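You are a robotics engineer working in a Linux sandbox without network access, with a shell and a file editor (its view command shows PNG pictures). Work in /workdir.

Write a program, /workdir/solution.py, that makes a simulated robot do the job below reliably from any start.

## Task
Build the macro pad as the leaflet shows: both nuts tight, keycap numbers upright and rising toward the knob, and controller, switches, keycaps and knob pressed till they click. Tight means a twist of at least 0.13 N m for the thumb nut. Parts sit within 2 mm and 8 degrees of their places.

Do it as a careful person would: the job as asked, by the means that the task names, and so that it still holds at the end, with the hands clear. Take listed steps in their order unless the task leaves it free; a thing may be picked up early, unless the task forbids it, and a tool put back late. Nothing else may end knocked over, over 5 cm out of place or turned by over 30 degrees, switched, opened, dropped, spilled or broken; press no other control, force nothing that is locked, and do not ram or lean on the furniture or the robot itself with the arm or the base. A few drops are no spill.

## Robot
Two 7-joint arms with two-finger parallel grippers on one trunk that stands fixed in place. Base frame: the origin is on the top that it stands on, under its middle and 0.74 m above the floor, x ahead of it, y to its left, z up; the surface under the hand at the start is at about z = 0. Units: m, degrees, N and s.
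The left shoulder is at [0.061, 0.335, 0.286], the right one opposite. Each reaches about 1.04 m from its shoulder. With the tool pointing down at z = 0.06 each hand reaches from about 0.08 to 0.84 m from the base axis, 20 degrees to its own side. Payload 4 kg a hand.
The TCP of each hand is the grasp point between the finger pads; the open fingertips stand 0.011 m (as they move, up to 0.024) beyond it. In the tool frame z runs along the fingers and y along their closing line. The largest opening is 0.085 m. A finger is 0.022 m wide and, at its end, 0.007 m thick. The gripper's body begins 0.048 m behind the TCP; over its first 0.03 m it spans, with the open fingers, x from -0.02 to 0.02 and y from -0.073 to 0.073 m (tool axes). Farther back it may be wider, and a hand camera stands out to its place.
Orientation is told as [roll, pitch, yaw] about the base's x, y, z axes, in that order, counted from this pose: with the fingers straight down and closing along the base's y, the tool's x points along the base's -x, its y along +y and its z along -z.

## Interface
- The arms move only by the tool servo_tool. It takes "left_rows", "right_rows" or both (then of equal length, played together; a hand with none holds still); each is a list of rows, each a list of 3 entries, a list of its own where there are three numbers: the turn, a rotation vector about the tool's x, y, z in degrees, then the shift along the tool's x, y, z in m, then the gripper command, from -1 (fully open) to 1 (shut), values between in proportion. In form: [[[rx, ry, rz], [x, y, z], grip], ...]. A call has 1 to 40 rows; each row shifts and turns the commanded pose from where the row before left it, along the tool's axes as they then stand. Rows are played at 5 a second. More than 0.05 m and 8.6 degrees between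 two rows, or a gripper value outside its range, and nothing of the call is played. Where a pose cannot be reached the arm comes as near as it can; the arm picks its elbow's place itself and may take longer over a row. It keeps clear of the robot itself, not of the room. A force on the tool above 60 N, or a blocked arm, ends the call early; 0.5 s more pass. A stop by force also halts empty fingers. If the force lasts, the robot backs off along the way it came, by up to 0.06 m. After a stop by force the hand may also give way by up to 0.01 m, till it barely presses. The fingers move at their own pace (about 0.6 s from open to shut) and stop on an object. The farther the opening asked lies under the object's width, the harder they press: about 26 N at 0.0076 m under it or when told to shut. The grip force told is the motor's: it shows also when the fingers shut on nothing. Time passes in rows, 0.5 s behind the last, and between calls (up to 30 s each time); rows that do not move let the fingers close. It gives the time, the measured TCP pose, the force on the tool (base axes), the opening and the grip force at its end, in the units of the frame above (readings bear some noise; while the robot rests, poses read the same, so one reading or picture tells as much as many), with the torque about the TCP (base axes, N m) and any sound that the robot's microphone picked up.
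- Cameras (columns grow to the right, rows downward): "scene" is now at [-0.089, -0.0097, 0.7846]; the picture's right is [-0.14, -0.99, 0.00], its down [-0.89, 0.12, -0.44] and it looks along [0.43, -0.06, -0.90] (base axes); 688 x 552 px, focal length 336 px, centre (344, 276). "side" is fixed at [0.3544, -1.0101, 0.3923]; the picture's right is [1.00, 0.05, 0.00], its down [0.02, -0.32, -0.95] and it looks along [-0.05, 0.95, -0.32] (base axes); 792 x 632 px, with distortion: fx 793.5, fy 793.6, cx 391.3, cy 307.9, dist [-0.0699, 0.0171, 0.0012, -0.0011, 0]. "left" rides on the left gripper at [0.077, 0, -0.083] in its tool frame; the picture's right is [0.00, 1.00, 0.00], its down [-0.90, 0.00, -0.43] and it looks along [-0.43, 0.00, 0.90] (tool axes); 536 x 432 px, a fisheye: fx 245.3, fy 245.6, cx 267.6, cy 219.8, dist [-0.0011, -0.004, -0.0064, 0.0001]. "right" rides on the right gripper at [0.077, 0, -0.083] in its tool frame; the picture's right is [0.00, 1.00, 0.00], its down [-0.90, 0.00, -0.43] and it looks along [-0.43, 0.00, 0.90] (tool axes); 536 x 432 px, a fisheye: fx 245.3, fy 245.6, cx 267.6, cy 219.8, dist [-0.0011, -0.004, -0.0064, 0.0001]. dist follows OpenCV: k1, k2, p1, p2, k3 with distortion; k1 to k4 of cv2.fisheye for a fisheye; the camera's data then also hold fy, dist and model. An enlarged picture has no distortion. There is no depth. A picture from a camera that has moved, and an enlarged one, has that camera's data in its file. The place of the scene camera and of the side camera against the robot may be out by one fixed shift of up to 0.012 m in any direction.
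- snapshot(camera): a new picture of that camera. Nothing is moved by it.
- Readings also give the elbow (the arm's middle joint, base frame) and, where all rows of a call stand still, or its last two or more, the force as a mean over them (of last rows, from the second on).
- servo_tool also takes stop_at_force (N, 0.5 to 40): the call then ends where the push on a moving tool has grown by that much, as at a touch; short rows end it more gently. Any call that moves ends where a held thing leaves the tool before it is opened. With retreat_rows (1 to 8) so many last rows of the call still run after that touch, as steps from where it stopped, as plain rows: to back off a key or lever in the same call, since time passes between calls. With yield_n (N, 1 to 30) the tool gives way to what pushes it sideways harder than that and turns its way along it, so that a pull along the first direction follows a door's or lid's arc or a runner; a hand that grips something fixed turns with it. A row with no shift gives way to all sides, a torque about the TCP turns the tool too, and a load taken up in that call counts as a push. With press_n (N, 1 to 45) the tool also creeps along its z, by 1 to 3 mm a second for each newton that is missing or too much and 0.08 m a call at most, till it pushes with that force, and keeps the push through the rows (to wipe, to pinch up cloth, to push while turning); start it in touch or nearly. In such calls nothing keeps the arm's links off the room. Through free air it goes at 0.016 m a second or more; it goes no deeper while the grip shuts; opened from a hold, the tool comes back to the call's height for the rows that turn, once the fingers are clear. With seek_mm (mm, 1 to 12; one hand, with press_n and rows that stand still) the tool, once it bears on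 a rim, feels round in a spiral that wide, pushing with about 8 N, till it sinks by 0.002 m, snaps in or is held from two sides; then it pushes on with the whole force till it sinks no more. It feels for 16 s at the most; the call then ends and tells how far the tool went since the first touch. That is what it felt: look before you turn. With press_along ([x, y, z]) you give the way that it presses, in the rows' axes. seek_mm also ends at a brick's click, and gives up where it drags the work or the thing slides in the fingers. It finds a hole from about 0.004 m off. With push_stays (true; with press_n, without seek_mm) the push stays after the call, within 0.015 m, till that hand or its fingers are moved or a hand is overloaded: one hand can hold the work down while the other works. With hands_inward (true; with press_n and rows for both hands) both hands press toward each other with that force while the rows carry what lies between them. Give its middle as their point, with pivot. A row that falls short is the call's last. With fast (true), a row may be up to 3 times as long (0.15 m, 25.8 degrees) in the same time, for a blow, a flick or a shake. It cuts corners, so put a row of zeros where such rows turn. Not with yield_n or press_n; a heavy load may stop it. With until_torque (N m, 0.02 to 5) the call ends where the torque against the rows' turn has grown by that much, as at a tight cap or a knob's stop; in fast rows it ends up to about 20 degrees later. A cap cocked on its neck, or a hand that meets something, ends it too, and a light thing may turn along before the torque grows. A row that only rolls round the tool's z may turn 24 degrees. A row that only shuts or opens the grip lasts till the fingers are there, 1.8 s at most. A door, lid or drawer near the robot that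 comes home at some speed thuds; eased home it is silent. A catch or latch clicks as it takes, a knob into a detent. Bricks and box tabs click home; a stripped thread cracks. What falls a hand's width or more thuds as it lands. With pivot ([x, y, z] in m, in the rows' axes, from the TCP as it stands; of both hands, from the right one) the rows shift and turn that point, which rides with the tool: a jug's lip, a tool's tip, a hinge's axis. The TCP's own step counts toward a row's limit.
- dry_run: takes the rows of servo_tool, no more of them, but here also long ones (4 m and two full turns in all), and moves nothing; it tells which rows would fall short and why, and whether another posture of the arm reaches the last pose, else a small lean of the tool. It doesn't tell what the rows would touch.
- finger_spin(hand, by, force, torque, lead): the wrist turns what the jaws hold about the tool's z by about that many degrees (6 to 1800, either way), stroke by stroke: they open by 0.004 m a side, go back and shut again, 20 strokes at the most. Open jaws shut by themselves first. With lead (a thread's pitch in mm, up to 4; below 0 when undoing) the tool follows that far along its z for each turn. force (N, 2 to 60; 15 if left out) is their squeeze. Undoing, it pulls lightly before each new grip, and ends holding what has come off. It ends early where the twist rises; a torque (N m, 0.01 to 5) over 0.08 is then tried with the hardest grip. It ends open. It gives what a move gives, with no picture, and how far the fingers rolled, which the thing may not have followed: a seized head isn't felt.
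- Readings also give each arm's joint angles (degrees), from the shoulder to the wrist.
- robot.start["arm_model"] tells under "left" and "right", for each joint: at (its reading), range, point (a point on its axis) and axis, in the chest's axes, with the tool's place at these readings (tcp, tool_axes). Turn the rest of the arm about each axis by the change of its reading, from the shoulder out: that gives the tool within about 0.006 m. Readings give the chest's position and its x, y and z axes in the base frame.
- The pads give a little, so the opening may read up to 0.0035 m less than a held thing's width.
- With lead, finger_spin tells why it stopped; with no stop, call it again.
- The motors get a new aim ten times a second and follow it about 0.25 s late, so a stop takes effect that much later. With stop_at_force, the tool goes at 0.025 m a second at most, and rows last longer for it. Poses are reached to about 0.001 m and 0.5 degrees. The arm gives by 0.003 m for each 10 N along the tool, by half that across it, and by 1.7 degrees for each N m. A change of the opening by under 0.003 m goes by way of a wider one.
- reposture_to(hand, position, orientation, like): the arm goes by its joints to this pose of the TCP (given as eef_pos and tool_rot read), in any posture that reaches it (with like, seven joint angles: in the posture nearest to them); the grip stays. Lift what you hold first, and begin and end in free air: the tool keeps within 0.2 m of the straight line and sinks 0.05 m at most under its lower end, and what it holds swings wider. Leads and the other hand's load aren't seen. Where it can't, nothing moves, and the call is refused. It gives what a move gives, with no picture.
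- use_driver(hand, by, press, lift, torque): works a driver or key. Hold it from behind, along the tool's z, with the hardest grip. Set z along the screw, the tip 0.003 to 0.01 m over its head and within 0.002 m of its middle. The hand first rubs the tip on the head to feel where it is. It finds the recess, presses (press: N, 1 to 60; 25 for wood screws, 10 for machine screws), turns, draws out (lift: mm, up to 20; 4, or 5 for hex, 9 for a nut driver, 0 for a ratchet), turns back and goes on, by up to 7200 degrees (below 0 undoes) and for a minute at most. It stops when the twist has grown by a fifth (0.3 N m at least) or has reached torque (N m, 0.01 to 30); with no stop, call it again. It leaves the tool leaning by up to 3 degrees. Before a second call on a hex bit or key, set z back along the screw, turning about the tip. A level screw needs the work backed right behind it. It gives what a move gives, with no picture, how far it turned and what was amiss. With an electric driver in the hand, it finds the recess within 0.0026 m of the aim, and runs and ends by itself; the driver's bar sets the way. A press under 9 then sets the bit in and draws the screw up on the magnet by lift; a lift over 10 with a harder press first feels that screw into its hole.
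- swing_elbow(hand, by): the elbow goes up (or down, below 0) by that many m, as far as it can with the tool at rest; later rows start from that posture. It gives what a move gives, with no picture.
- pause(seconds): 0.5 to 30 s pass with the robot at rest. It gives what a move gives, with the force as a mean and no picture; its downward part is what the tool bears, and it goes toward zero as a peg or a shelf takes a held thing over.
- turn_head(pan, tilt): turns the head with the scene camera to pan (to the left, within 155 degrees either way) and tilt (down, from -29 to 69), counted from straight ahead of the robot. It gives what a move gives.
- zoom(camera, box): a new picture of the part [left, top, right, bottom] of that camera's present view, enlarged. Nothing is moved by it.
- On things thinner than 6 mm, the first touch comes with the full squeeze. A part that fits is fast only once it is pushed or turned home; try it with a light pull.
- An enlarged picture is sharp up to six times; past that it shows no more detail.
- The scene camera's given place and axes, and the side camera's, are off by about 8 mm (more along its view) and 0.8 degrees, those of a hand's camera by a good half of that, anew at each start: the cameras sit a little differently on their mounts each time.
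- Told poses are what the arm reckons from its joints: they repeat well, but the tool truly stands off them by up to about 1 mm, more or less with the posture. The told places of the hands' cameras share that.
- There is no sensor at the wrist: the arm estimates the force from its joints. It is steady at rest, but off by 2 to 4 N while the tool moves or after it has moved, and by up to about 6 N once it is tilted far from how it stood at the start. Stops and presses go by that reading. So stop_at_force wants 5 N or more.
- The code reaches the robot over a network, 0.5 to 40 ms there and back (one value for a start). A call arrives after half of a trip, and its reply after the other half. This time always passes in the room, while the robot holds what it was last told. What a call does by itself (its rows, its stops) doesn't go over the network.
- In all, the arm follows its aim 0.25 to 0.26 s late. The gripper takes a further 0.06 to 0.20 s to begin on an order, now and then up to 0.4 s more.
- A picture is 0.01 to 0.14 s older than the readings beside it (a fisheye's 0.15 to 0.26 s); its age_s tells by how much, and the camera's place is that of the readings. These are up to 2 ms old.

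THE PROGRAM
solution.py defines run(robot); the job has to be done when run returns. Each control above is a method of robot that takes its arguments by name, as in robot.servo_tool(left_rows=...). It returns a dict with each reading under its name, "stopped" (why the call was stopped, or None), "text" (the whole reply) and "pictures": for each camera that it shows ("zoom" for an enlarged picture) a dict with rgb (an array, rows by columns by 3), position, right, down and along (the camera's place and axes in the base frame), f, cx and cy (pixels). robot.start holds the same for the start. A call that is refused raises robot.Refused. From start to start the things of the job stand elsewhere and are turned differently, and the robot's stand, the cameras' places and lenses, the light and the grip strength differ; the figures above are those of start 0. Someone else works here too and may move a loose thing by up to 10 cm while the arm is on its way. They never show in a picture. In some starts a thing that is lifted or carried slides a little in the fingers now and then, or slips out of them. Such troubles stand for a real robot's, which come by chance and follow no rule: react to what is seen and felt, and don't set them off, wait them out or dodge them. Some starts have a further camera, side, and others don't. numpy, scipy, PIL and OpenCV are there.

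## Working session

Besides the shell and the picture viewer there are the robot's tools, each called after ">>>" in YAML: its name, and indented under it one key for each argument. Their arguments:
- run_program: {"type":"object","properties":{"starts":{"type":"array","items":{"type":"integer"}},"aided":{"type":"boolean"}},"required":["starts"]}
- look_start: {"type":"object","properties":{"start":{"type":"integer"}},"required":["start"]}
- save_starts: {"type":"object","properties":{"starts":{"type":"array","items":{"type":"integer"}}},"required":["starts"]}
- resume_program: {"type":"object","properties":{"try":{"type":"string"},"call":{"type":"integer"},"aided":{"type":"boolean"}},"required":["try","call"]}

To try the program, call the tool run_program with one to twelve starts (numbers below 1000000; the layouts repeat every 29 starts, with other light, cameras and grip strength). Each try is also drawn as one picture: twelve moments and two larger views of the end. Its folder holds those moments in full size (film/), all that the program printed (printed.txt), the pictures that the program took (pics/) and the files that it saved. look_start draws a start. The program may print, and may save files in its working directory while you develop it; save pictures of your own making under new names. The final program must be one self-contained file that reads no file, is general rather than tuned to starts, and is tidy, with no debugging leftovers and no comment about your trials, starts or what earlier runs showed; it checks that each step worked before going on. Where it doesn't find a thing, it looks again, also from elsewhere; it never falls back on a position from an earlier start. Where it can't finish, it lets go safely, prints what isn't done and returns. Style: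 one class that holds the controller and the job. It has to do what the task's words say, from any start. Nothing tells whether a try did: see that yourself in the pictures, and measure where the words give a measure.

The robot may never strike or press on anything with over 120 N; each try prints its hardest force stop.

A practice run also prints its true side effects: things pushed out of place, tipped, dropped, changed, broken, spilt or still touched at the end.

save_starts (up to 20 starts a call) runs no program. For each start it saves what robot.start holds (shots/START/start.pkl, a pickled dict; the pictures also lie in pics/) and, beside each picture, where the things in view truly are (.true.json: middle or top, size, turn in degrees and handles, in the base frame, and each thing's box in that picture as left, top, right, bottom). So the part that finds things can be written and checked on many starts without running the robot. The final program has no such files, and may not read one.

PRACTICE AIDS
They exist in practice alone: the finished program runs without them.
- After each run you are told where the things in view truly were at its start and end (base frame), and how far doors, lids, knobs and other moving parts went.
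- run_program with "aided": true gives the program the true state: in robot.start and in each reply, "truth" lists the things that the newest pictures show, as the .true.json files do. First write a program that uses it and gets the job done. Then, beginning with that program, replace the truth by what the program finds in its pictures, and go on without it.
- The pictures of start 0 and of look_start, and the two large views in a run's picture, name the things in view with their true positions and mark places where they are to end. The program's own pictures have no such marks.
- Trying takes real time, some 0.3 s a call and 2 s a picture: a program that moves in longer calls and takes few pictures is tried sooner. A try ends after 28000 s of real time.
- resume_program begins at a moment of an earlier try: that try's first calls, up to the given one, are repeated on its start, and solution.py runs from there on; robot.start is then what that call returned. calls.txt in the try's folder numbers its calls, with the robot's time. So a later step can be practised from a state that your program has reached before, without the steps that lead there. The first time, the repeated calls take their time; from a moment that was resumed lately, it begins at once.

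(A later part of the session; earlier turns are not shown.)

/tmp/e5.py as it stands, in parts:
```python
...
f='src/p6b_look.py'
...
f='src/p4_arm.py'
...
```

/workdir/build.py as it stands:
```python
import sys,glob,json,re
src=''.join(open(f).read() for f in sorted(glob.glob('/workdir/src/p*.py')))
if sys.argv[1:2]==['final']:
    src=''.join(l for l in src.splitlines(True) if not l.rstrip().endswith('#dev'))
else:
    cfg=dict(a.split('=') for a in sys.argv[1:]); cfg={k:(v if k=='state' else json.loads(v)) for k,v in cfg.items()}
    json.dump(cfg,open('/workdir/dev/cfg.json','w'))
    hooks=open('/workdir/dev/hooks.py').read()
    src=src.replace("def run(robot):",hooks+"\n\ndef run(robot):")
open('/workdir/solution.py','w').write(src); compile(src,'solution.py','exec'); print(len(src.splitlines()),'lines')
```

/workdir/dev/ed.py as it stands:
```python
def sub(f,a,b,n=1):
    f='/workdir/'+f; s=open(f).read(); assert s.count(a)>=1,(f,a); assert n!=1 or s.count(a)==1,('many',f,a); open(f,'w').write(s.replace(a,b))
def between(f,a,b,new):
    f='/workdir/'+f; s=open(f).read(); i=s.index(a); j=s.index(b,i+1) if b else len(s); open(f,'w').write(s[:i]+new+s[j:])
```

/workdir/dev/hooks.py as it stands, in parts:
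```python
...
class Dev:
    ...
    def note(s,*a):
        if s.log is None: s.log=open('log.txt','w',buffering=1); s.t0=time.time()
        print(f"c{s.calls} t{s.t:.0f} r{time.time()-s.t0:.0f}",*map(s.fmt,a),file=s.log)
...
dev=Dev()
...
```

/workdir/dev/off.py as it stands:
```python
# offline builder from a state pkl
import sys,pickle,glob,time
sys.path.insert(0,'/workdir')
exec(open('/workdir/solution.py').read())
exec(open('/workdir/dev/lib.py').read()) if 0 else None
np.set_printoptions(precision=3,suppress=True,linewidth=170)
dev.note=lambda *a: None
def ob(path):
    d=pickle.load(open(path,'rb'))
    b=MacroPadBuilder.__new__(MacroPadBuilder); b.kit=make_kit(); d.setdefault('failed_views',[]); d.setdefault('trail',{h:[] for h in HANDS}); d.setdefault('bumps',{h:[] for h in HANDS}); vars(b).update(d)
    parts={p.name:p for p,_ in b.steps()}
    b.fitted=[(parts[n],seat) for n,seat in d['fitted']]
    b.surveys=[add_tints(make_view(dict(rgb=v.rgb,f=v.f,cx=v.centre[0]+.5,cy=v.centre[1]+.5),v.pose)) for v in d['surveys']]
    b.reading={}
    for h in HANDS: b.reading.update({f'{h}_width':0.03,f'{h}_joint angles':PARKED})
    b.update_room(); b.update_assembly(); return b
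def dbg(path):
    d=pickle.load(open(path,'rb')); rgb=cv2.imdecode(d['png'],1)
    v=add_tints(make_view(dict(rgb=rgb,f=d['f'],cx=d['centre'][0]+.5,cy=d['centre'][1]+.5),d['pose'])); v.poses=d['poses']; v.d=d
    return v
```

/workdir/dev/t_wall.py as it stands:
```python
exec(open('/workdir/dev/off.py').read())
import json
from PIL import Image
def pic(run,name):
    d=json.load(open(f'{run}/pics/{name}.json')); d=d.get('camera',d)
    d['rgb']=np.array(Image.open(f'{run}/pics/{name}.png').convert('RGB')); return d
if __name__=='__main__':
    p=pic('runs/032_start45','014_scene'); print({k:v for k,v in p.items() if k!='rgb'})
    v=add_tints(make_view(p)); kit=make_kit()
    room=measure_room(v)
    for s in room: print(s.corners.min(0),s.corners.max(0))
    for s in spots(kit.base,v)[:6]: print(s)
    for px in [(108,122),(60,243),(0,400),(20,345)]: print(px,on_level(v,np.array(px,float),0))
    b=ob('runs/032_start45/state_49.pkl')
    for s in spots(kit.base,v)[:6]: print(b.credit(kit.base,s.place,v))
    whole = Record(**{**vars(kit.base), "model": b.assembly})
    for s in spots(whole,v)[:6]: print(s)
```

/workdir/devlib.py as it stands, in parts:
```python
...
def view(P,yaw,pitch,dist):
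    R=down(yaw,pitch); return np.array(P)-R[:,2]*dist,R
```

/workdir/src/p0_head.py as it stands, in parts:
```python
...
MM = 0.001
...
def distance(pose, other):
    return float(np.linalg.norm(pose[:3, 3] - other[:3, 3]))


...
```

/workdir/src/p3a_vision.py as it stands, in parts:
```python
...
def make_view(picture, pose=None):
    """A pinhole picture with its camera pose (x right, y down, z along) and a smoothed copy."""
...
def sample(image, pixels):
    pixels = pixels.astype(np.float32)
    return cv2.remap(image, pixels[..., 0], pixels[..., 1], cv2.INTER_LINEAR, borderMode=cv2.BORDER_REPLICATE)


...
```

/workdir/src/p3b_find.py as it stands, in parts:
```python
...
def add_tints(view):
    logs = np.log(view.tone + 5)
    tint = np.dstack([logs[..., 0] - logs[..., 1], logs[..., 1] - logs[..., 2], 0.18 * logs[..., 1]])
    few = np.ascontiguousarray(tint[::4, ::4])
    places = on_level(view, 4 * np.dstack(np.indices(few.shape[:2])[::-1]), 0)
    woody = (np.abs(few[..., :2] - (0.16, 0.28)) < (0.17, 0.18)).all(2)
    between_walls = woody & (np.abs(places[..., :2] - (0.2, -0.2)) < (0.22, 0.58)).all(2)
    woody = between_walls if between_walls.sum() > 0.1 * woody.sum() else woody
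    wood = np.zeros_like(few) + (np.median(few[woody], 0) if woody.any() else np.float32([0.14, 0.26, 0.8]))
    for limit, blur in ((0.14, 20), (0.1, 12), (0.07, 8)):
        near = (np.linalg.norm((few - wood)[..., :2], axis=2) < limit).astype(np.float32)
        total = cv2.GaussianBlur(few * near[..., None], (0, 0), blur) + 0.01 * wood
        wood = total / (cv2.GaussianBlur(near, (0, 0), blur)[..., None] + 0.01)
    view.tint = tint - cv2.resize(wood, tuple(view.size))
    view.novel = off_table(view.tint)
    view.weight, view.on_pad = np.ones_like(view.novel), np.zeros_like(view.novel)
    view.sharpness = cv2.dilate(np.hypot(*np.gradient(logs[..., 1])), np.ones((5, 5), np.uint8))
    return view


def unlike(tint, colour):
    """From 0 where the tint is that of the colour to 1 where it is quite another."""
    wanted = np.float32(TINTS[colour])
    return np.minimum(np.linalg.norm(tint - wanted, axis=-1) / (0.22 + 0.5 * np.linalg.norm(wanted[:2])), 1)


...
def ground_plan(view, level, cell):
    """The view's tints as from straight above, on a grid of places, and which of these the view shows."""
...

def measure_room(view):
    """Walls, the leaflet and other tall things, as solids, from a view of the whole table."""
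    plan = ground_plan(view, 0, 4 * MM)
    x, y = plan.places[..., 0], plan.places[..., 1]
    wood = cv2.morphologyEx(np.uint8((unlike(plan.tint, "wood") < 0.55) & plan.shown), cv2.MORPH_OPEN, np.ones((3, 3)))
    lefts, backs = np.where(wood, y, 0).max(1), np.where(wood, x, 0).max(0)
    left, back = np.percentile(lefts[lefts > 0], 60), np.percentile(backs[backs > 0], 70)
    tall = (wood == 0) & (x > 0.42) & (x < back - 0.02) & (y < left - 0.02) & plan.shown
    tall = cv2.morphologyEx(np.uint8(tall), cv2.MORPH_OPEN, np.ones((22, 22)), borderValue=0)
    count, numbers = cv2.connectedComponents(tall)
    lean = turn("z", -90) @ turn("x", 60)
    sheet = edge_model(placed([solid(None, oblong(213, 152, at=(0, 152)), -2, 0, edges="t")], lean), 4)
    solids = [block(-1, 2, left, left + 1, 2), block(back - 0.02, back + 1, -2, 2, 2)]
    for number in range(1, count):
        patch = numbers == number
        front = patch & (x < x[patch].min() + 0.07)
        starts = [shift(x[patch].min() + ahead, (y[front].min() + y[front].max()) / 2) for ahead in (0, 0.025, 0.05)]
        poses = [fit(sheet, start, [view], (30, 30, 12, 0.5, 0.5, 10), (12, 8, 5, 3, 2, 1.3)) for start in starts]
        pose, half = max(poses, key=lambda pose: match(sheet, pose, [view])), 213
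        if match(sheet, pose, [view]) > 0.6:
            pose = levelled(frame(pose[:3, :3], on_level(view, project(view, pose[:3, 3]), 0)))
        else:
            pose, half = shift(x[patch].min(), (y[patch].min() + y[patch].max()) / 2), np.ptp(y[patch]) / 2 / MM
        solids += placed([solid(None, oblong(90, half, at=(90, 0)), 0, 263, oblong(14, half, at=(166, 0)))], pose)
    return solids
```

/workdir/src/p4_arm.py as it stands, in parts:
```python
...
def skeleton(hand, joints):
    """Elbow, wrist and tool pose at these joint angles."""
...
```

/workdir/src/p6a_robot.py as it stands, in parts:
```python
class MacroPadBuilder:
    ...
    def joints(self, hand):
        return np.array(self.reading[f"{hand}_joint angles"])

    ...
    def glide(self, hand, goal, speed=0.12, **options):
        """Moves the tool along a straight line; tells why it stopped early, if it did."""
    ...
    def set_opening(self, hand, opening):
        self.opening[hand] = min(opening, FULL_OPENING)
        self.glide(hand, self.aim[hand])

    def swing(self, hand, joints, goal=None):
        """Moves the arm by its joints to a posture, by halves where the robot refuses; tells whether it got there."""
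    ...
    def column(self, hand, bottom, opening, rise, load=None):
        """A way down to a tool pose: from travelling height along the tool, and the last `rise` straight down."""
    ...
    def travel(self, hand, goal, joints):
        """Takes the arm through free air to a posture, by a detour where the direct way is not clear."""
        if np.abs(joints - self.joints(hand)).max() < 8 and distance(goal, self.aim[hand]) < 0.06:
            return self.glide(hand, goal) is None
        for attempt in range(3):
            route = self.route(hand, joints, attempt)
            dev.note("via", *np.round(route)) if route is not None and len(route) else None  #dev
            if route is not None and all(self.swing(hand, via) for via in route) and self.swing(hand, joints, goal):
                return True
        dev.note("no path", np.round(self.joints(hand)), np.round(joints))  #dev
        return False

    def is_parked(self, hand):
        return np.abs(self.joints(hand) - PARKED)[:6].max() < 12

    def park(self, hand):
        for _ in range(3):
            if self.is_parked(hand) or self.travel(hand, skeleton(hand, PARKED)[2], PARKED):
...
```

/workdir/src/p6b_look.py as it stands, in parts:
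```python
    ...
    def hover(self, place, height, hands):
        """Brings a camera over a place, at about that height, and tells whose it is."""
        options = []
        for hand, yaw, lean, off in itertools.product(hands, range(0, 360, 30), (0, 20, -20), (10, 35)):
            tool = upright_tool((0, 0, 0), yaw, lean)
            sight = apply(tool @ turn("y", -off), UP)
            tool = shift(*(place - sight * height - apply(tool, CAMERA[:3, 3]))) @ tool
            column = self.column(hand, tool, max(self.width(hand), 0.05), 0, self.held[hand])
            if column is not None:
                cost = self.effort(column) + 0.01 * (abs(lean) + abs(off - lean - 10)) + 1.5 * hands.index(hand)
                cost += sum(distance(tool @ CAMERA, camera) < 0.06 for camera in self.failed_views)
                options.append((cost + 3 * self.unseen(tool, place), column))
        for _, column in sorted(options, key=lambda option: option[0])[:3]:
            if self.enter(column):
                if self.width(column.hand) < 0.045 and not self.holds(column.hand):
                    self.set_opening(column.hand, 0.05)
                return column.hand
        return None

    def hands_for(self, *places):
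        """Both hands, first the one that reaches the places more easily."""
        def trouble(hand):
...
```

View /workdir/runs/041_start148/pics/014_scene.png

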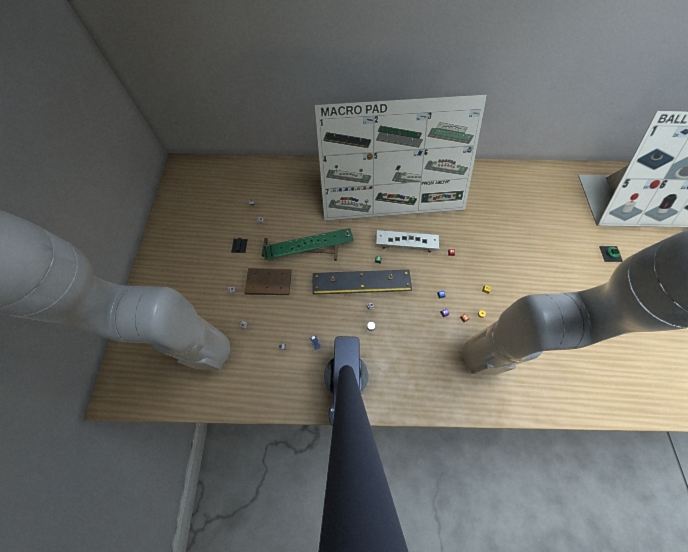

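```bash
cd /workdir; cat > /tmp/a.py <<'E'
exec(open('/workdir/dev/t_wall.py').read().split("if __name__")[0])
ims=[]
for run in ('runs/041_start148','runs/039_start61'):
    p=pic(run,'014_scene') if os.path.exists(run+'/pics/014_scene.png') else pic(run,sorted(os.path.basename(f)[:-4] for f in glob.glob(run+'/pics/*scene.png'))[1])
    v=add_tints(make_view(p))
    u=unlike(v.tint,'wood')
    logs=np.log(v.tone+5); t=np.dstack([logs[...,0]-logs[...,1],logs[...,1]-logs[...,2]])
    for name,(c,r) in dict(wood=(200,180),wood2=(540,190),back=(230,100),back2=(560,80),left=(60,170),left2=(40,330),floor=(550,500)).items(): print(name,t[r-5:r+5,c-5:c+5].mean((0,1)),v.tone[r,c],u[r-5:r+5,c-5:c+5].mean())
    ims.append(np.hstack([p['rgb'][:,:,::-1],np.dstack([np.uint8(u*255)]*3),np.dstack([np.uint8((u<0.55)*255)]*3)]))
cv2.imwrite('/tmp/o.png',cv2.resize(np.vstack(ims),None,fx=0.7,fy=0.7))
E
OMP_NUM_THREADS=1 python3 /tmp/a.py; cat dev/t_room.py | head -40; ls shots | wc -l
```

```text
wood [0.12  0.252] [71.201 63.189 47.544] 0.094752625
wood2 [0.092 0.207] [167.118 152.347 122.709] 0.03267772
back [-0.007  0.033] [72.259 73.267 71.135] 0.22916847
back2 [-0.038 -0.019] [128.706 134.412 136.367] 1.0
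left [-0.017  0.015] [76.081 78.292 76.875] 0.12577946
left2 [-0.02   0.009] [73.006 74.898 74.053] 1.0
floor [-0.068 -0.034] [130.414 140.703 146.09 ] 1.0
wood [0.119 0.25 ] [86.61  76.04  57.138] 0.13454299
wood2 [0.009 0.102] [111.702 116.869 111.972] 0.7402548
back [-0.029  0.009] [102.439 105.996 105.234] 1.0
back2 [-0.042 -0.008] [129.665 135.747 136.54 ] 1.0
left [-0.046 -0.016] [106.731 111.63  112.77 ] 1.0
left2 [-0.043 -0.009] [ 98.403 102.132 102.943] 1.0
floor [-0.048  0.007] [ 99.394 104.915 103.801] 1.0
exec(open('/workdir/dev/t_wall.py').read().split("if __name__")[0])
import os,re
kit=make_kit(); seen={}
for run in sorted(glob.glob('runs/*_start*')):
    s=int(run.split('start')[1]); f=sorted(glob.glob(run+'/pics/01?_scene.json'))
    if f: seen[s]=(run,os.path.basename(f[0])[:-5])
for s in sorted(seen,key=lambda s:(s%29,s)):
    v=add_tints(make_view(pic(*seen[s]))); room=measure_room(v); sp=spots(kit.base,v)
    print(s%29,s,'left %.3f back %.3f'%(room[0].corners[:,1].min(),room[1].corners[:,0].min()),[(tuple(r.corners.min(0)[:2].round(2)),r.corners.max(0)[1].round(2)) for r in room[2:]].__repr__().replace('np.float64','').replace('(','').replace(')',''),'base',[(round(x.score,2),x.place[:2].round(2).tolist()) for x in sp[:2]])
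80
```

View /tmp/o.png

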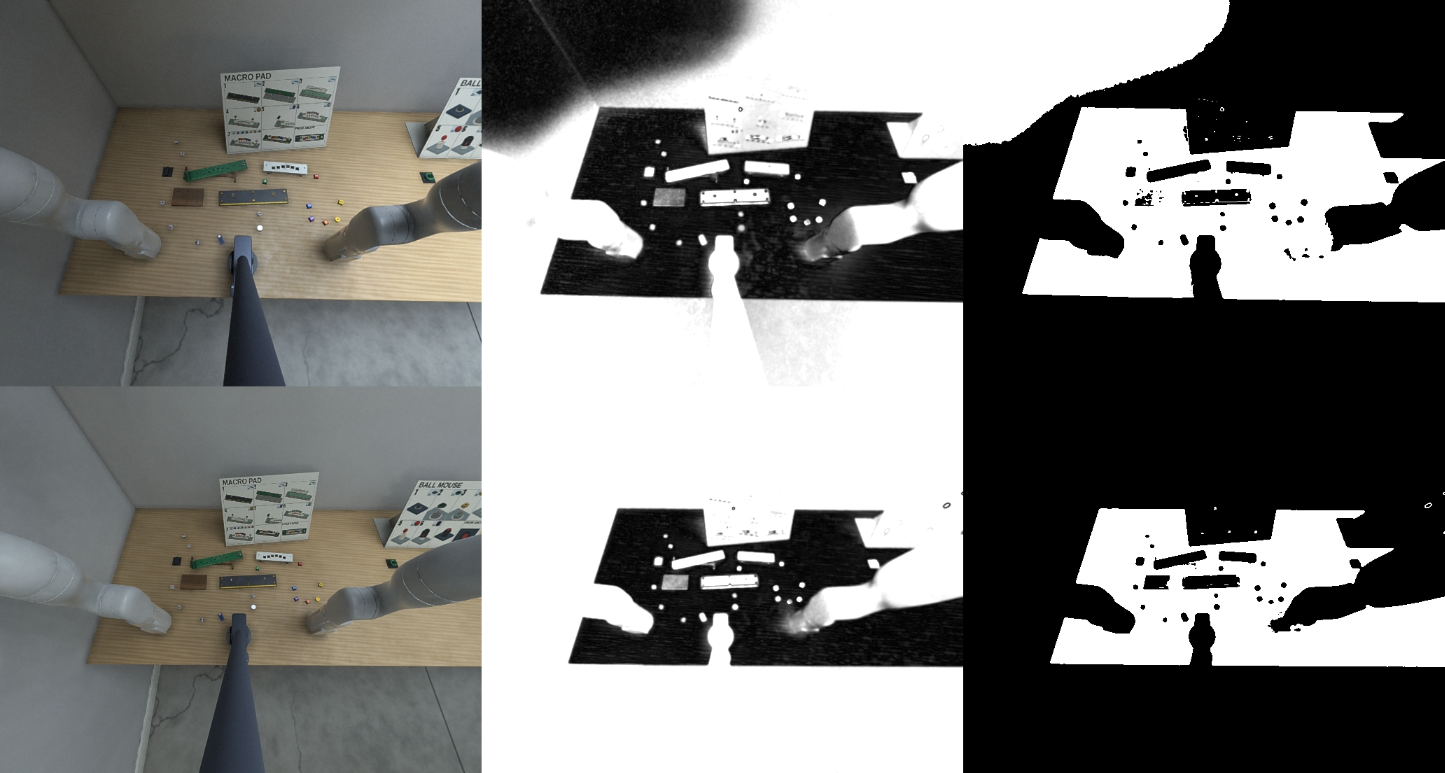

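```bash
cd /workdir; cat > /tmp/a.py <<'E'
exec(open('/workdir/dev/t_wall.py').read().split("if __name__")[0])
import os
seen={}
for run in sorted(glob.glob('runs/*_start*')):
    s=int(run.split('start')[1]); f=sorted(glob.glob(run+'/pics/01?_scene.json'))
    if f: seen[s]=(run,os.path.basename(f[0])[:-5])
for s in sorted(seen,key=lambda s:(s%29,s)):
    v=add_tints(make_view(pic(*seen[s])))
    logs=np.log(v.tone+5); t=np.dstack([logs[...,0]-logs[...,1],logs[...,1]-logs[...,2]])
    loc=t-v.tint[...,:2]
    plan=ground_plan(v,0,4*MM); x,y=plan.places[...,0],plan.places[...,1]
    L=sample(np.float32(np.dstack([loc,loc[...,0]])),plan.pixels)[...,:2]; T=sample(np.float32(np.dstack([t,t[...,0]])),plan.pixels)[...,:2]
    w=(unlike(plan.tint,'wood')<0.55)&plan.shown
    tab=w&(x>0.1)&(x<0.6)&(abs(y)<0.4); g=np.median(T[tab],0)
    dr=np.linalg.norm(L-g,axis=2)
    far=(x>0.8)&plan.shown
    edge=w&(x>0.45)&(x<0.63)&(y<0.4)
    wall=np.median(T[far],0)
    print(s%29,s,'wood',g,'wall',wall,'d %.2f'%np.linalg.norm(g-wall),'drift tab 99%% %.3f  far-table %.3f'%(np.percentile(dr[tab],99),np.percentile(dr[edge],99)),'wall as wood %.3f'%w[far].mean(), 'walldrift %.3f'%dr[far].max())
E
OMP_NUM_THREADS=1 python3 /tmp/a.py
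```

```text
0 0 wood [0.1   0.225] wall [-0.04  -0.003] d 0.27 drift tab 99% 0.055  far-table 0.017 wall as wood 0.000 walldrift 0.019
0 29 wood [0.069 0.172] wall [-0.075 -0.056] d 0.27 drift tab 99% 0.047  far-table 0.020 wall as wood 0.000 walldrift 0.022
0 58 wood [0.154 0.29 ] wall [0.004 0.071] d 0.27 drift tab 99% 0.024  far-table 0.025 wall as wood 0.000 walldrift 0.031
0 116 wood [0.12  0.259] wall [-0.024  0.024] d 0.28 drift tab 99% 0.044  far-table 0.014 wall as wood 0.000 walldrift 0.013
0 145 wood [0.152 0.248] wall [-0.002  0.004] d 0.29 drift tab 99% 0.042  far-table 0.012 wall as wood 0.000 walldrift 0.013
1 1 wood [0.168 0.301] wall [0.013 0.059] d 0.29 drift tab 99% 0.034  far-table 0.014 wall as wood 0.000 walldrift 0.016
1 117 wood [0.144 0.216] wall [ 0.009 -0.002] d 0.26 drift tab 99% 0.038  far-table 0.023 wall as wood 0.001 walldrift 0.023
1 146 wood [0.204 0.365] wall [0.052 0.126] d 0.28 drift tab 99% 0.033  far-table 0.018 wall as wood 0.000 walldrift 0.015
2 2 wood [0.209 0.357] wall [0.061 0.119] d 0.28 drift tab 99% 0.040  far-table 0.019 wall as wood 0.000 walldrift 0.018
2 118 wood [0.054 0.163] wall [-0.079 -0.037] d 0.24 drift tab 99% 0.054  far-table 0.045 wall as wood 0.000 walldrift 0.045
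2 147 wood [0.183 0.344] wall [0.023 0.101] d 0.29 drift tab 99% 0.032  far-table 0.012 wall as wood 0.000 walldrift 0.013
3 3 wood [0.21  0.317] wall [0.05 0.07] d 0.29 drift tab 99% 0.030  far-table 0.012 wall as wood 0.000 walldrift 0.013
3 32 wood [0.118 0.28 ] wall [-0.031  0.044] d 0.28 drift tab 99% 0.035  far-table 0.016 wall as wood 0.000 walldrift 0.017
3 61 wood [0.114 0.241] wall [-0.029  0.016] d 0.27 drift tab 99% 0.042  far-table 0.019 wall as wood 0.000 walldrift 0.018
3 119 wood [0.171 0.317] wall [0.015 0.092] d 0.27 drift tab 99% 0.030  far-table 0.038 wall as wood 0.000 walldrift 0.039
3 148 wood [0.093 0.19 ] wall [-0.024  0.021] d 0.21 drift tab 99% 0.061  far-table 0.050 wall as wood 0.281 walldrift 0.192
4 4 wood [0.1   0.235] wall [-0.022  0.037] d 0.23 drift tab 99% 0.037  far-table 0.026 wall as wood 0.000 walldrift 0.044
4 33 wood [0.15  0.294] wall [0.011 0.066] d 0.27 drift tab 99% 0.033  far-table 0.017 wall as wood 0.001 walldrift 0.015
4 62 wood [0.101 0.151] wall [-0.014 -0.045] d 0.23 drift tab 99% 0.040  far-table 0.036 wall as wood 0.001 walldrift 0.042
4 149 wood [0.099 0.265] wall [-0.023  0.069] d 0.23 drift tab 99% 0.036  far-table 0.031 wall as wood 0.000 walldrift 0.033
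5 5 wood [0.113 0.236] wall [0.002 0.083] d 0.19 drift tab 99% 0.068  far-table 0.072 wall as wood 0.000 walldrift 0.089
5 34 wood [0.122 0.271] wall [-0.015  0.053] d 0.26 drift tab 99% 0.040  far-table 0.019 wall as wood 0.001 walldrift 0.020
5 92 wood [0.171 0.211] wall [ 0.03  -0.006] d 0.26 drift tab 99% 0.031  far-table 0.024 wall as wood 0.000 walldrift 0.026
5 150 wood [0.178 0.308] wall [0.021 0.062] d 0.29 drift tab 99% 0.028  far-table 0.016 wall as wood 0.000 walldrift 0.010
6 6 wood [0.15  0.306] wall [0.031 0.087] d 0.25 drift tab 99% 0.030  far-table 0.022 wall as wood 0.001 walldrift 0.023
6 35 wood [0.155 0.286] wall [0.025 0.068] d 0.25 drift tab 99% 0.031  far-table 0.022 wall as wood 0.001 walldrift 0.026
6 64 wood [0.146 0.315] wall [-0.003  0.09 ] d 0.27 drift tab 99% 0.029  far-table 0.021 wall as wood 0.001 walldrift 0.029
6 151 wood [0.175 0.333] wall [0.034 0.101] d 0.27 drift tab 99% 0.026  far-table 0.013 wall as wood 0.000 walldrift 0.014
7 7 wood [0.153 0.261] wall [0.007 0.025] d 0.28 drift tab 99% 0.042  far-table 0.021 wall as wood 0.000 walldrift 0.015
7 152 wood [0.166 0.315] wall [0.021 0.088] d 0.27 drift tab 99% 0.034  far-table 0.016 wall as wood 0.001 walldrift 0.017
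8 8 wood [0.219 0.285] wall [0.068 0.052] d 0.28 drift tab 99% 0.028  far-table 0.016 wall as wood 0.000 walldrift 0.015
8 95 wood [0.151 0.253] wall [-0.001  0.041] d 0.26 drift tab 99% 0.029  far-table 0.032 wall as wood 0.000 walldrift 0.055
9 9 wood [0.145 0.211] wall [ 0.011 -0.011] d 0.26 drift tab 99% 0.031  far-table 0.029 wall as wood 0.000 walldrift 0.037
10 10 wood [0.143 0.26 ] wall [-0.011  0.021] d 0.28 drift tab 99% 0.039  far-table 0.014 wall as wood 0.000 walldrift 0.014
10 39 wood [0.204 0.341] wall [0.048 0.1  ] d 0.29 drift tab 99% 0.045  far-table 0.022 wall as wood 0.000 walldrift 0.017
10 126 wood [0.159 0.294] wall [0.005 0.055] d 0.29 drift tab 99% 0.041  far-table 0.015 wall as wood 0.001 walldrift 0.013
11 11 wood [0.164 0.275] wall [0.016 0.036] d 0.28 drift tab 99% 0.035  far-table 0.018 wall as wood 0.000 walldrift 0.018
11 40 wood [0.231 0.319] wall [0.085 0.084] d 0.28 drift tab 99% 0.030  far-table 0.017 wall as wood 0.000 walldrift 0.018
11 69 wood [0.133 0.251] wall [-0.011  0.021] d 0.27 drift tab 99% 0.036  far-table 0.016 wall as wood 0.000 walldrift 0.013
12 12 wood [0.156 0.304] wall [0.033 0.089] d 0.25 drift tab 99% 0.036  far-table 0.028 wall as wood 0.000 walldrift 0.028
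12 70 wood [0.108 0.25 ] wall [-0.033  0.042] d 0.25 drift tab 99% 0.033  far-table 0.028 wall as wood 0.000 walldrift 0.035
12 99 wood [0.19  0.312] wall [0.05  0.082] d 0.27 drift tab 99% 0.034  far-table 0.016 wall as wood 0.000 walldrift 0.016
13 13 wood [0.14  0.269] wall [-0.007  0.033] d 0.28 drift tab 99% 0.030  far-table 0.016 wall as wood 0.001 walldrift 0.010
13 42 wood [0.176 0.313] wall [0.032 0.094] d 0.26 drift tab 99% 0.027  far-table 0.015 wall as wood 0.001 walldrift 0.015
13 71 wood [0.143 0.249] wall [0.017 0.035] d 0.25 drift tab 99% 0.035  far-table 0.035 wall as wood 0.000 walldrift 0.042
13 100 wood [0.201 0.298] wall [0.069 0.073] d 0.26 drift tab 99% 0.034  far-table 0.017 wall as wood 0.002 walldrift 0.018
13 158 wood [0.163 0.282] wall [0.018 0.044] d 0.28 drift tab 99% 0.033  far-table 0.018 wall as wood 0.000 walldrift 0.013
14 14 wood [0.125 0.303] wall [-0.022  0.075] d 0.27 drift tab 99% 0.031  far-table 0.019 wall as wood 0.000 walldrift 0.020
14 72 wood [0.16  0.302] wall [0.004 0.068] d 0.28 drift tab 99% 0.028  far-table 0.017 wall as wood 0.000 walldrift 0.018
14 159 wood [0.127 0.253] wall [-0.022  0.015] d 0.28 drift tab 99% 0.031  far-table 0.017 wall as wood 0.000 walldrift 0.018
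15 15 wood [0.176 0.289] wall [0.051 0.096] d 0.23 drift tab 99% 0.037  far-table 0.037 wall as wood 0.000 walldrift 0.058
16 16 wood [0.146 0.247] wall [-0.005  0.006] d 0.28 drift tab 99% 0.028  far-table 0.015 wall as wood 0.000 walldrift 0.011
16 45 wood [0.28  0.373] wall [0.142 0.138] d 0.27 drift tab 99% 0.031  far-table 0.016 wall as wood 0.001 walldrift 0.018
16 74 wood [0.098 0.204] wall [-0.04  -0.005] d 0.25 drift tab 99% 0.036  far-table 0.038 wall as wood 0.001 walldrift 0.051
16 161 wood [0.188 0.29 ] wall [0.066 0.09 ] d 0.23 drift tab 99% 0.034  far-table 0.028 wall as wood 0.001 walldrift 0.030
17 17 wood [0.189 0.338] wall [0.047 0.104] d 0.27 drift tab 99% 0.035  far-table 0.022 wall as wood 0.000 walldrift 0.019
17 46 wood [0.196 0.322] wall [0.058 0.085] d 0.27 drift tab 99% 0.035  far-table 0.022 wall as wood 0.000 walldrift 0.022
17 133 wood [0.154 0.25 ] wall [0.006 0.008] d 0.28 drift tab 99% 0.032  far-table 0.018 wall as wood 0.000 walldrift 0.019
18 18 wood [0.189 0.332] wall [0.034 0.096] d 0.28 drift tab 99% 0.030  far-table 0.019 wall as wood 0.000 walldrift 0.016
18 47 wood [0.151 0.255] wall [0.012 0.032] d 0.26 drift tab 99% 0.037  far-table 0.020 wall as wood 0.000 walldrift 0.022
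18 105 wood [0.154 0.273] wall [0.009 0.049] d 0.27 drift tab 99% 0.035  far-table 0.029 wall as wood 0.000 walldrift 0.029
19 19 wood [0.182 0.35 ] wall [0.034 0.119] d 0.27 drift tab 99% 0.032  far-table 0.029 wall as wood 0.000 walldrift 0.030
19 48 wood [0.072 0.219] wall [-0.064  0.003] d 0.26 drift tab 99% 0.041  far-table 0.026 wall as wood 0.000 walldrift 0.027
19 106 wood [0.14  0.296] wall [0.002 0.07 ] d 0.27 drift tab 99% 0.036  far-table 0.015 wall as wood 0.000 walldrift 0.015
19 164 wood [0.147 0.227] wall [ 0.    -0.008] d 0.28 drift tab 99% 0.037  far-table 0.019 wall as wood 0.000 walldrift 0.018
```

```bash
cd /workdir; cat > /tmp/e.py <<'E'
exec(open('/workdir/dev/ed.py').read())
f='src/p3b_find.py'
sub(f,'''    view.tint = tint - cv2.resize(wood, tuple(view.size))
''','''    view.hue, view.tint = tint[..., :2].copy(), tint - cv2.resize(wood, tuple(view.size))
''')
sub(f,'''def measure_room(view):
    """Walls, the leaflet and other tall things, as solids, from a view of the whole table."""
    plan = ground_plan(view, 0, 4 * MM)
    x, y = plan.places[..., 0], plan.places[..., 1]
    wood = cv2.morphologyEx(np.uint8((unlike(plan.tint, "wood") < 0.55) & plan.shown), cv2.MORPH_OPEN, np.ones((3, 3)))
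    lefts, backs = np.where(wood, y, 0).max(1), np.where(wood, x, 0).max(0)
    left, back = np.percentile(lefts[lefts > 0], 60), np.percentile(backs[backs > 0], 70)
    tall = (wood == 0) & (x > 0.42) & (x < back - 0.02) & (y < left - 0.02) & plan.shown
''','''def find_walls(view, plan, wood):
    """The left wall's y and the back wall's x: where the largest stretch ends that is more like wood than wall."""
    x, y, hue = plan.places[..., 0], plan.places[..., 1], sample(view.hue, plan.pixels)
    to_wood, to_wall = (np.linalg.norm(hue - np.median(hue[where], 0), axis=2)
                        for where in (wood & (x < 0.5), plan.shown & (x > 0.85)))
    table = cv2.morphologyEx(np.uint8(wood & (to_wood < to_wall)), cv2.MORPH_OPEN, np.ones((3, 3)))
    numbers = cv2.connectedComponents(table)[1]
    table = numbers == np.bincount(numbers[table > 0]).argmax()
    lefts, backs = np.where(table, y, 0).max(1), np.where(table, x, 0).max(0)
    return np.percentile(lefts[lefts > 0], 60), np.percentile(backs[backs > 0], 70)


def measure_room(view):
    """Walls, the leaflet and other tall things, as solids, from a view of the whole table."""
    plan = ground_plan(view, 0, 4 * MM)
    x, y = plan.places[..., 0], plan.places[..., 1]
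    wood = cv2.morphologyEx(np.uint8((unlike(plan.tint, "wood") < 0.55) & plan.shown), cv2.MORPH_OPEN, np.ones((3, 3))) > 0
    left, back = find_walls(view, plan, wood)
    tall = ~wood & (x > 0.42) & (x < back - 0.02) & (y < left - 0.02) & plan.shown
''')
E
OMP_NUM_THREADS=1 python3 dev/t_room.py > /tmp/room_old.txt; python3 /tmp/e.py; python3 build.py; OMP_NUM_THREADS=1 python3 dev/t_room.py > /tmp/room_new.txt; sed -i 's/ base.*//' /tmp/room_old.txt /tmp/room_new.txt; diff /tmp/room_old.txt /tmp/room_new.txt | cut -c1-200; cat /tmp/room_new.txt | cut -c1-200
```

```text
2097 lines
16c16
< 3 148 left 0.854 back 0.884 [0.42, -0.85, -0.72, 0.42, -0.85, 0.82]
---
> 3 148 left 0.566 back 0.656 [0.42, -0.85, -0.72, 0.43, -0.36, 0.08]
24c24
< 5 150 left 0.594 back 0.700 [0.48, -0.85, -0.69, 0.48, -0.21, 0.24]
---
> 5 150 left 0.598 back 0.700 [0.48, -0.85, -0.69, 0.48, -0.21, 0.24]
0 0 left 0.570 back 0.692 [0.47, -0.85, -0.75, 0.49, -0.24, 0.19]
0 29 left 0.602 back 0.664 [0.44, -0.85, -0.71, 0.47, -0.23, 0.21]
0 58 left 0.574 back 0.664 [0.44, -0.85, -0.73, 0.47, -0.24, 0.2]
0 116 left 0.582 back 0.692 [0.47, -0.85, -0.73, 0.49, -0.24, 0.2]
0 145 left 0.582 back 0.664 [0.44, -0.85, -0.74, 0.46, -0.24, 0.19]
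1 1 left 0.618 back 0.716 [0.48, -0.2, 0.24, 0.5, -0.85, -0.68]
1 117 left 0.638 back 0.752 [0.52, -0.85, -0.69, 0.52, -0.2, 0.24]
1 146 left 0.622 back 0.728 [0.5, -0.85, -0.69, 0.5, -0.2, 0.24]
2 2 left 0.598 back 0.672 [0.45, -0.85, -0.73, 0.44, -0.19, 0.25]
2 118 left 0.626 back 0.704 [0.47, -0.85, -0.72, 0.47, -0.17, 0.27]
2 147 left 0.586 back 0.676 [0.45, -0.85, -0.74, 0.46, -0.2, 0.24]
3 3 left 0.578 back 0.684 [0.46, -0.85, -0.73, 0.46, -0.36, 0.09]
3 32 left 0.550 back 0.660 [0.45, -0.85, -0.76, 0.43, -0.38, 0.07]
3 61 left 0.590 back 0.668 [0.44, -0.85, -0.72, 0.44, -0.35, 0.1]
3 119 left 0.578 back 0.664 [0.44, -0.85, -0.73, 0.44, -0.35, 0.09]
3 148 left 0.566 back 0.656 [0.42, -0.85, -0.72, 0.43, -0.36, 0.08]
4 4 left 0.738 back 0.720 [0.5, -0.85, -0.57, 0.5, 0.02, 0.45]
4 33 left 0.738 back 0.740 [0.51, -0.85, -0.59, 0.52, 0.01, 0.44]
4 62 left 0.718 back 0.756 [0.53, -0.85, -0.61, 0.53, -0.0, 0.43]
4 149 left 0.734 back 0.720 [0.49, -0.97, -0.55, 0.51, 0.02, 0.45]
5 5 left 0.594 back 0.720 [0.5, -0.85, -0.73, 0.49, -0.22, 0.22]
5 34 left 0.598 back 0.756 [0.52, -0.85, -0.74, 0.52, -0.22, 0.22]
5 92 left 0.594 back 0.744 [0.51, -0.85, -0.74, 0.5, -0.22, 0.22]
5 150 left 0.598 back 0.700 [0.48, -0.85, -0.69, 0.48, -0.21, 0.24]
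6 6 left 0.742 back 0.708 [0.49, -0.85, -0.58, 0.52, -0.17, 0.26]
6 35 left 0.734 back 0.720 [0.5, -0.85, -0.58, 0.53, -0.17, 0.26]
6 64 left 0.766 back 0.748 [0.52, -0.85, -0.58, 0.55, -0.15, 0.28]
6 151 left 0.742 back 0.700 [0.48, -0.85, -0.57, 0.52, -0.16, 0.27]
7 7 left 0.546 back 0.740 [0.52, -0.29, 0.14]
7 152 left 0.554 back 0.752 [0.53, -0.3, 0.14]
8 8 left 0.622 back 0.704 [0.45, -0.27, 0.17, 0.48, -0.85, -0.68]
8 95 left 0.642 back 0.732 [0.47, -0.27, 0.17, 0.51, -0.85, -0.68]
9 9 left 0.750 back 0.712 [0.48, -0.85, -0.57, 0.51, -0.09, 0.34]
10 10 left 0.414 back 0.716 [0.49, -0.42, 0.0]
10 39 left 0.462 back 0.704 [0.49, -0.39, 0.04]
10 126 left 0.450 back 0.764 [0.53, -0.41, 0.02]
11 11 left 0.638 back 0.688 [0.46, -0.27, 0.16, 0.47, -0.85, -0.65]
11 40 left 0.642 back 0.692 [0.46, -0.27, 0.17, 0.48, -0.85, -0.66]
11 69 left 0.622 back 0.724 [0.47, -0.28, 0.16, 0.51, -0.85, -0.68]
12 12 left 0.786 back 0.684 [0.45, -0.96, -0.53, 0.47, -0.08, 0.35]
12 70 left 0.794 back 0.656 [0.42, -0.95, -0.53, 0.45, -0.08, 0.36]
12 99 left 0.758 back 0.692 [0.45, -0.09, 0.35, 0.47, -0.98, -0.54]
13 13 left 0.730 back 0.736 [0.5, -0.85, -0.58, 0.52, -0.06, 0.38]
13 42 left 0.746 back 0.736 [0.51, -0.85, -0.58, 0.52, -0.05, 0.39]
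13 71 left 0.730 back 0.724 [0.51, -0.85, -0.57, 0.52, -0.05, 0.38]
13 100 left 0.738 back 0.752 [0.52, -0.85, -0.6, 0.54, -0.06, 0.38]
13 158 left 0.742 back 0.712 [0.49, -0.85, -0.58, 0.5, -0.05, 0.38]
14 14 left 0.690 back 0.656 [0.43, -0.85, -0.62, 0.44, -0.13, 0.3]
14 72 left 0.706 back 0.696 [0.47, -0.85, -0.63, 0.47, -0.12, 0.31]
14 159 left 0.686 back 0.664 [0.44, -0.85, -0.62, 0.44, -0.13, 0.3]
15 15 left 0.714 back 0.728 [0.5, -0.85, -0.59, 0.5, -0.03, 0.41]
16 16 left 0.738 back 0.708 [0.48, -0.85, -0.58, 0.51, -0.13, 0.3]
16 45 left 0.706 back 0.740 [0.5, -0.85, -0.63, 0.54, -0.17, 0.27]
16 74 left 0.758 back 0.728 [0.5, -0.85, -0.57, 0.54, -0.12, 0.31]
16 161 left 0.746 back 0.692 [0.47, -0.98, -0.55, 0.51, -0.12, 0.3]
17 17 left 0.706 back 0.708 [0.48, -0.85, -0.61, 0.49, -0.16, 0.27]
17 46 left 0.674 back 0.680 [0.46, -0.85, -0.63, 0.47, -0.18, 0.25]
17 133 left 0.678 back 0.668 [0.44, -0.85, -0.63, 0.46, -0.18, 0.25]
18 18 left 0.630 back 0.700 [0.48, -0.15, 0.28, 0.49, -0.85, -0.65]
18 47 left 0.642 back 0.700 [0.48, -0.85, -0.65, 0.49, -0.15, 0.28]
18 105 left 0.626 back 0.696 [0.48, -0.85, -0.66, 0.48, -0.16, 0.27]
19 19 left 0.610 back 0.712 [0.49, -0.85, -0.69, 0.49, -0.21, 0.22]
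19 48 left 0.650 back 0.724 [0.49, -0.85, -0.67, 0.49, -0.2, 0.24]
19 106 left 0.610 back 0.708 [0.48, -0.85, -0.69, 0.49, -0.22, 0.22]
19 164 left 0.630 back 0.712 [0.49, -0.85, -0.67, 0.49, -0.2, 0.24]
```

```bash
cd /workdir; grep -n "def find_walls" src/p3b_find.py; cat > /tmp/e.py <<'E'
exec(open('/workdir/dev/ed.py').read())
f='src/p6a_robot.py'
sub(f,'''        """Takes the arm through free air to a posture, by a detour where the direct way is not clear."""
        if np.abs(joints - self.joints(hand)).max() < 8 and distance(goal, self.aim[hand]) < 0.06:
            return self.glide(hand, goal) is None
        for attempt in range(3):
            route = self.route(hand, joints, attempt)
            dev.note("via", *np.round(route)) if route is not None and len(route) else None  #dev
            if route is not None and all(self.swing(hand, via) for via in route) and self.swing(hand, joints, goal):
                return True
''','''        """Takes the arm through free air to a posture, by a detour where the direct way is not clear.

        Where it meets something after all, it goes back the way it came and does not try again.
        """
        if np.abs(joints - self.joints(hand)).max() < 8 and distance(goal, self.aim[hand]) < 0.06:
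            return self.glide(hand, goal) is None
        bumps = len(self.bumps[hand])
        for attempt in range(3):
            route = self.route(hand, joints, attempt)
            dev.note("via", *np.round(route)) if route is not None and len(route) else None  #dev
            if route is not None and all(self.swing(hand, via) for via in route) and self.swing(hand, joints, goal):
                return True
            if len(self.bumps[hand]) > bumps:
                self.swing(hand, self.trail[hand][-1])
                break
''')
f='src/p6b_look.py'
sub(f,'''                    self.set_opening(column.hand, 0.05)
                return column.hand
        return None
''','''                    self.set_opening(column.hand, 0.05)
                return column.hand
            if any(distance(column.top, skeleton(column.hand, bump)[2]) < 0.2 for bump in self.bumps[column.hand]):
                break
        return None
''')
E
python3 /tmp/e.py; python3 build.py; grep -h "STOP reposture" runs/03[789]_*/log.txt runs/041_*/log.txt | grep -v "left the tool\|DROP" | cut -c1-150 | head -30
```

```text
227:def find_walls(view, plan, wood):
2106 lines
c311 t416 r543 STOP reposture_to stopped (left hand): the arm was blocked; the commanded pose is now the measured one (([0.01 0.48 0.26] [-104.30 -18.
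c317 t434 r554 STOP reposture_to stopped (left hand): the force on the tool passed its limit at 66 N (the readings are from after the stop); th (([0.4
c318 t436 r554 STOP reposture_to stopped (left hand): the force on the tool passed its limit at 69 N (the readings are from after the stop); th (([0.6
c319 t437 r555 STOP reposture_to stopped (left hand): the force on the tool passed its limit at 75 N (the readings are from after the stop); th (([0.6
c320 t438 r556 STOP reposture_to stopped (left hand): the force on the tool passed its limit at 83 N (the readings are from after the stop); th (([0.6
c321 t440 r557 STOP reposture_to stopped (left hand): the force on the tool passed its limit at 71 N (the readings are from after the stop); th (([0.6
c322 t441 r558 STOP reposture_to stopped (left hand): the force on the tool passed its limit at 70 N (the readings are from after the stop); th (([0.6
c323 t443 r559 STOP reposture_to stopped (left hand): the force on the tool passed its limit at 65 N (the readings are from after the stop); th (([0.6
c324 t444 r560 STOP reposture_to stopped (left hand): the force on the tool passed its limit at 60 N (the readings are from after the stop); th (([0.6
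c325 t446 r560 STOP reposture_to stopped (left hand): the force on the tool passed its limit at 70 N (the readings are from after the stop); th (([0.6
```

```bash
cd /workdir; cat dev/audit.py; echo; grep -n "=====" runs/041_start159/log.txt | sed -n '12,15p'; awk '/===== 12 /,/===== 13 /' runs/041_start159/log.txt | cut -c1-200
```

```text
import sys,glob,re
for f in sorted(sum((glob.glob(f'/workdir/runs/{r}_start*/log.txt') for r in sys.argv[1:]),[]),key=lambda f:int(re.search(r'start(\d+)',f)[1])):
    out=[]; cur=None
    for l in open(f):
        w=l.split()
        if w[3]=='=====':
            if cur: out.append(cur); cur['c1']=int(w[0][1:])
            cur=dict(i=int(w[4]),c0=int(w[0][1:]),snap=0,pop=0,slip=0,grasp=0,fl='',h=None)
        if not cur: continue
        cur['snap']+='snap' in l and 'heard' in l; cur['pop']+='pop' in l and 'heard' in l; cur['slip']+='left the tool' in l; cur['grasp']+=w[3]=='grasp'
        for k,c in(('drag ','D'),('obstructed','O'),('_tumbled','T'),('no path','P'),('passed its limit','F'),('blocked','B')):
            if k in l and c not in cur['fl']: cur['fl']+=c
        if w[3]=='off': cur['h']=float(w[6].rstrip(']'))
    s=[]
    for c in out:
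        t=''
        if c['i']>3 and not c['snap']: t+='NOSNAP'
        if c['pop']: t+='pop'
        if c['slip']: t+='slip%d'%c['slip']
        if c['grasp']>1: t+='g%d'%c['grasp']
        if c['h'] is None or c['h']>1.3: t+='h%s'%c['h']
        t+=c['fl']
        if t: s.append(f"{c['i']}@{c['c0']}:{t}")
    print(f.split('/')[-2],'real',w[2],'n',len(out),' '.join(s))

423:c828 t1336 r2171 ===== 11 keycap F1
444:c867 t1378 r2218 ===== 12 keycap F2
506:c977 t1541 r2371 ===== 13 keycap F3
527:c1019 t1588 r2418 ===== 14 keycap F4
c867 t1378 r2218 ===== 12 keycap F2
c871 t1384 r2226 871_keycapF2 0.711 0.322 0.400 [159.2 -297.4 1.1] yaw 36.3 tilt 0.4
c871 t1384 r2226 rivals (-0.101 0.322 -0.072 -0.151 -0.151 -0.150)
c871 t1384 r2226 legend 0.579 [159.2 -297.4 1.1] yaw -53.7 tilt 0.4
c871 t1384 r2227 grasp left seat (-54 -10) 2 0.508 1.673 2.683 0.003 [78 67 0 33 -4 89 -24]
c871 t1384 r2228 refused [78 53 -0 63 0 64 -108] [78 67 0 33 -4 89 -24]
c872 t1389 r2229 refused [78 60 -1 47 -1 77 -66] [78 67 0 33 -4 89 -24]
c873 t1391 r2230 refused [77 64 -3 40 -1 83 -46] [78 67 0 33 -4 89 -24]
c874 t1392 r2231 refused [77 65 -3 37 -1 86 -36] [78 67 0 33 -4 89 -24]
c874 t1392 r2231 refused [77 65 -3 37 -1 86 -36] [78 67 0 33 -4 89 -24]
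c874 t1392 r2231 refused [77 65 -3 37 -1 86 -36] [78 67 0 33 -4 89 -24]
c874 t1392 r2231 no path [77 65 -3 37 -1 86 -36] [78 67 0 33 -4 89 -24]
c878 t1395 r2236 878_keycapF2 0.783 0.363 0.421 [159.5 -297.6 1.6] yaw 36.2 tilt 3.5
c878 t1395 r2236 rivals (-0.085 0.363 0.008 -0.123 -0.123 -0.120)
c878 t1395 r2236 legend 0.595 [159.5 -297.6 1.6] yaw -53.8 tilt 3.5
c878 t1395 r2237 grasp left seat (126 13) 0 0.569 1.559 3.533 0.002 [78 72 0 23 -5 98 156]
c878 t1395 r2237 via [72 63 -0 42 -3 92 41]
c881 t1410 r2244 TEXT servo_tool (left hand out of reach, approached as far as the arm can: row 1 (row 1: the arm would meet the robot's body; short by 0.006 m and 0.0 degrees))
c883 t1411 r2247 883_close 0.768 [159.3 -297.4 1.2] yaw -53.5 tilt 0.8
c885 t1414 r2248 TEXT servo_tool (left hand out of reach, approached as far as the arm can: row 1 (row 1: the arm would meet the robot's body; short by 0.017 m and 0.0 degrees))
c886 t1415 r2249 TEXT servo_tool (left hand out of reach, approached as far as the arm can: row 1 (row 1: the arm would meet the robot's body; short by 0.017 m and 0.0 degrees))
c887 t1416 r2249 TEXT servo_tool (left hand out of reach, approached as far as the arm can: row 1 (row 1: the arm would meet the robot's body; short by 0.018 m and 0.0 degrees))
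c888 t1417 r2250 down None [3.44 -5.36 25.59] (0.600 1.000 3.700)
c889 t1418 r2251 shut 0.000 26.600 (0.800 0.600 3.200)
c897 t1426 r2259 897_keycapF2 0.732 0.401 0.457 [159.5 -297.4 3.3] yaw 36.6 tilt 1.4
c897 t1426 r2259 rivals (-0.091 0.401 -0.104 -0.169 -0.169 -0.167)
c897 t1426 r2259 legend 0.577 [159.5 -297.4 3.3] yaw -53.4 tilt 1.4
c897 t1426 r2260 grasp left move (-143 30) 2 0.497 1.029 4.108 0.028 [64 51 0 77 -38 53 103]
c901 t1433 r2267 901_close 0.728 [159.1 -297.4 1.0] yaw -53.6 tilt 0.4
c903 t1437 r2269 down None [0.56 0.25 0.11] (-3.100 1.700 1.400)
c904 t1438 r2269 shut 0.018 33.600 (-2.300 1.400 0.300)
c909 t1442 r2275 909_held 0.790 [0.28 -0.87 -0.64] [0.74 0.82 -0.58] 0.018
c920 t1457 r2289 920_keycapF2 0.664 0.448 0.493 [332.9 35.2 0.9] yaw 30.6 tilt 0.4
c920 t1457 r2289 rivals (-0.089 0.448 -0.039 -0.141 -0.141 -0.137)
c920 t1457 r2292 920_tumbled 0.787 0.452 [332.7 35.2 2.8] yaw 121.3 tilt 173.5
c923 t1466 r2297 drag [-0.00 -0.04 0] -0.000 (-1.000 -0.300 1.400)
c924 t1468 r2299 dragged [0.00 -0.04 -0.00] (-1.000 5.200 8.000)
c930 t1472 r2305 930_keycapF2 0.690 0.448 0.484 [331.6 0.5 2.8] yaw 31.5 tilt 1.9
c930 t1472 r2305 rivals (-0.093 0.448 -0.034 -0.141 -0.141 -0.138)
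c930 t1472 r2307 930_tumbled 0.777 0.445 [331.5 0.5 3.7] yaw -57.7 tilt 172.4
c930 t1472 r2308 grasp left move (32 0) 0 0.114 8.218 11.666 0.020 [50 32 0 108 -0 40 -83]
c934 t1489 r2318 934_close 0.371 [332.5 0.6 2.0] yaw -58.4 tilt 173.4
c940 t1495 r2325 940_keycapF2 0.660 0.356 0.456 [332.1 0.3 2.2] yaw 31.3 tilt 0.5
c940 t1495 r2325 rivals (-0.097 0.356 -0.132 -0.184 -0.184 -0.183)
c940 t1495 r2327 legend 0.577 [332.1 0.3 2.2] yaw -58.7 tilt 0.5
c940 t1495 r2327 grasp left seat (121 1) 2 0.660 0.360 0.802 0.023 [68 35 26 107 -21 43 -152]
c944 t1504 r2335 944_close 0.762 [331.4 0.5 1.0] yaw -58.7 tilt 0.3
c949 t1511 r2338 down None [0.31 0.58 -0.09] (0.100 1.300 1.800)
c950 t1512 r2339 shut 0.017 34.200 (0.500 1.300 1.400)
c954 t1515 r2343 954_held 0.877 [-0.07 0.14 0.11] [2.89 0.58 -0.04] 0.017
c954 t1515 r2343 seating 0.352 0.002 0.051 [49 20 0 134 5 24 -140] 177.317
c957 t1518 r2347 957_held 0.815 [0.28 0.17 0.19] [-0.16 -0.15 -0.01] 0.017
c961 t1521 r2351 961_held 0.814 [-0.04 0.15 -0.08] [-0.16 -0.04 -0.05] 0.017
c961 t1521 r2351 961_pad 0.634 [-0.46 -0.51 -0.58] [261.5 89.9 0.0] yaw -93.5 tilt 0.1
c964 t1524 r2355 set in None [0.23 0.23 1.39] (0.400 1.200 2.100)
c966 t1525 r2358 966_held 0.766 [-0.17 -0.03 -0.19] [0.14 0.01 -0.01] 0.017
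c966 t1525 r2358 off [0.39 0.30 1.68] 0.259 0.121
c973 t1538 r2367 TEXT servo_tool (heard: snap)
c973 t1538 r2367 press 24 0.203 (-4.400 3.400 21.000) 0.000 180.000
c977 t1541 r2371 977_pad 0.629 [0.43 0.56 0.42] [261.9 90.5 0.4] yaw -93.6 tilt 0.0
c977 t1541 r2371 977_seated 0.806 [0.0 -0.1 0.1] yaw 1.8 tilt 0.2
c977 t1541 r2371 off [0.04 -0.06 0.08] 0.153 1.824
c977 t1541 r2371 ===== 13 keycap F3
```

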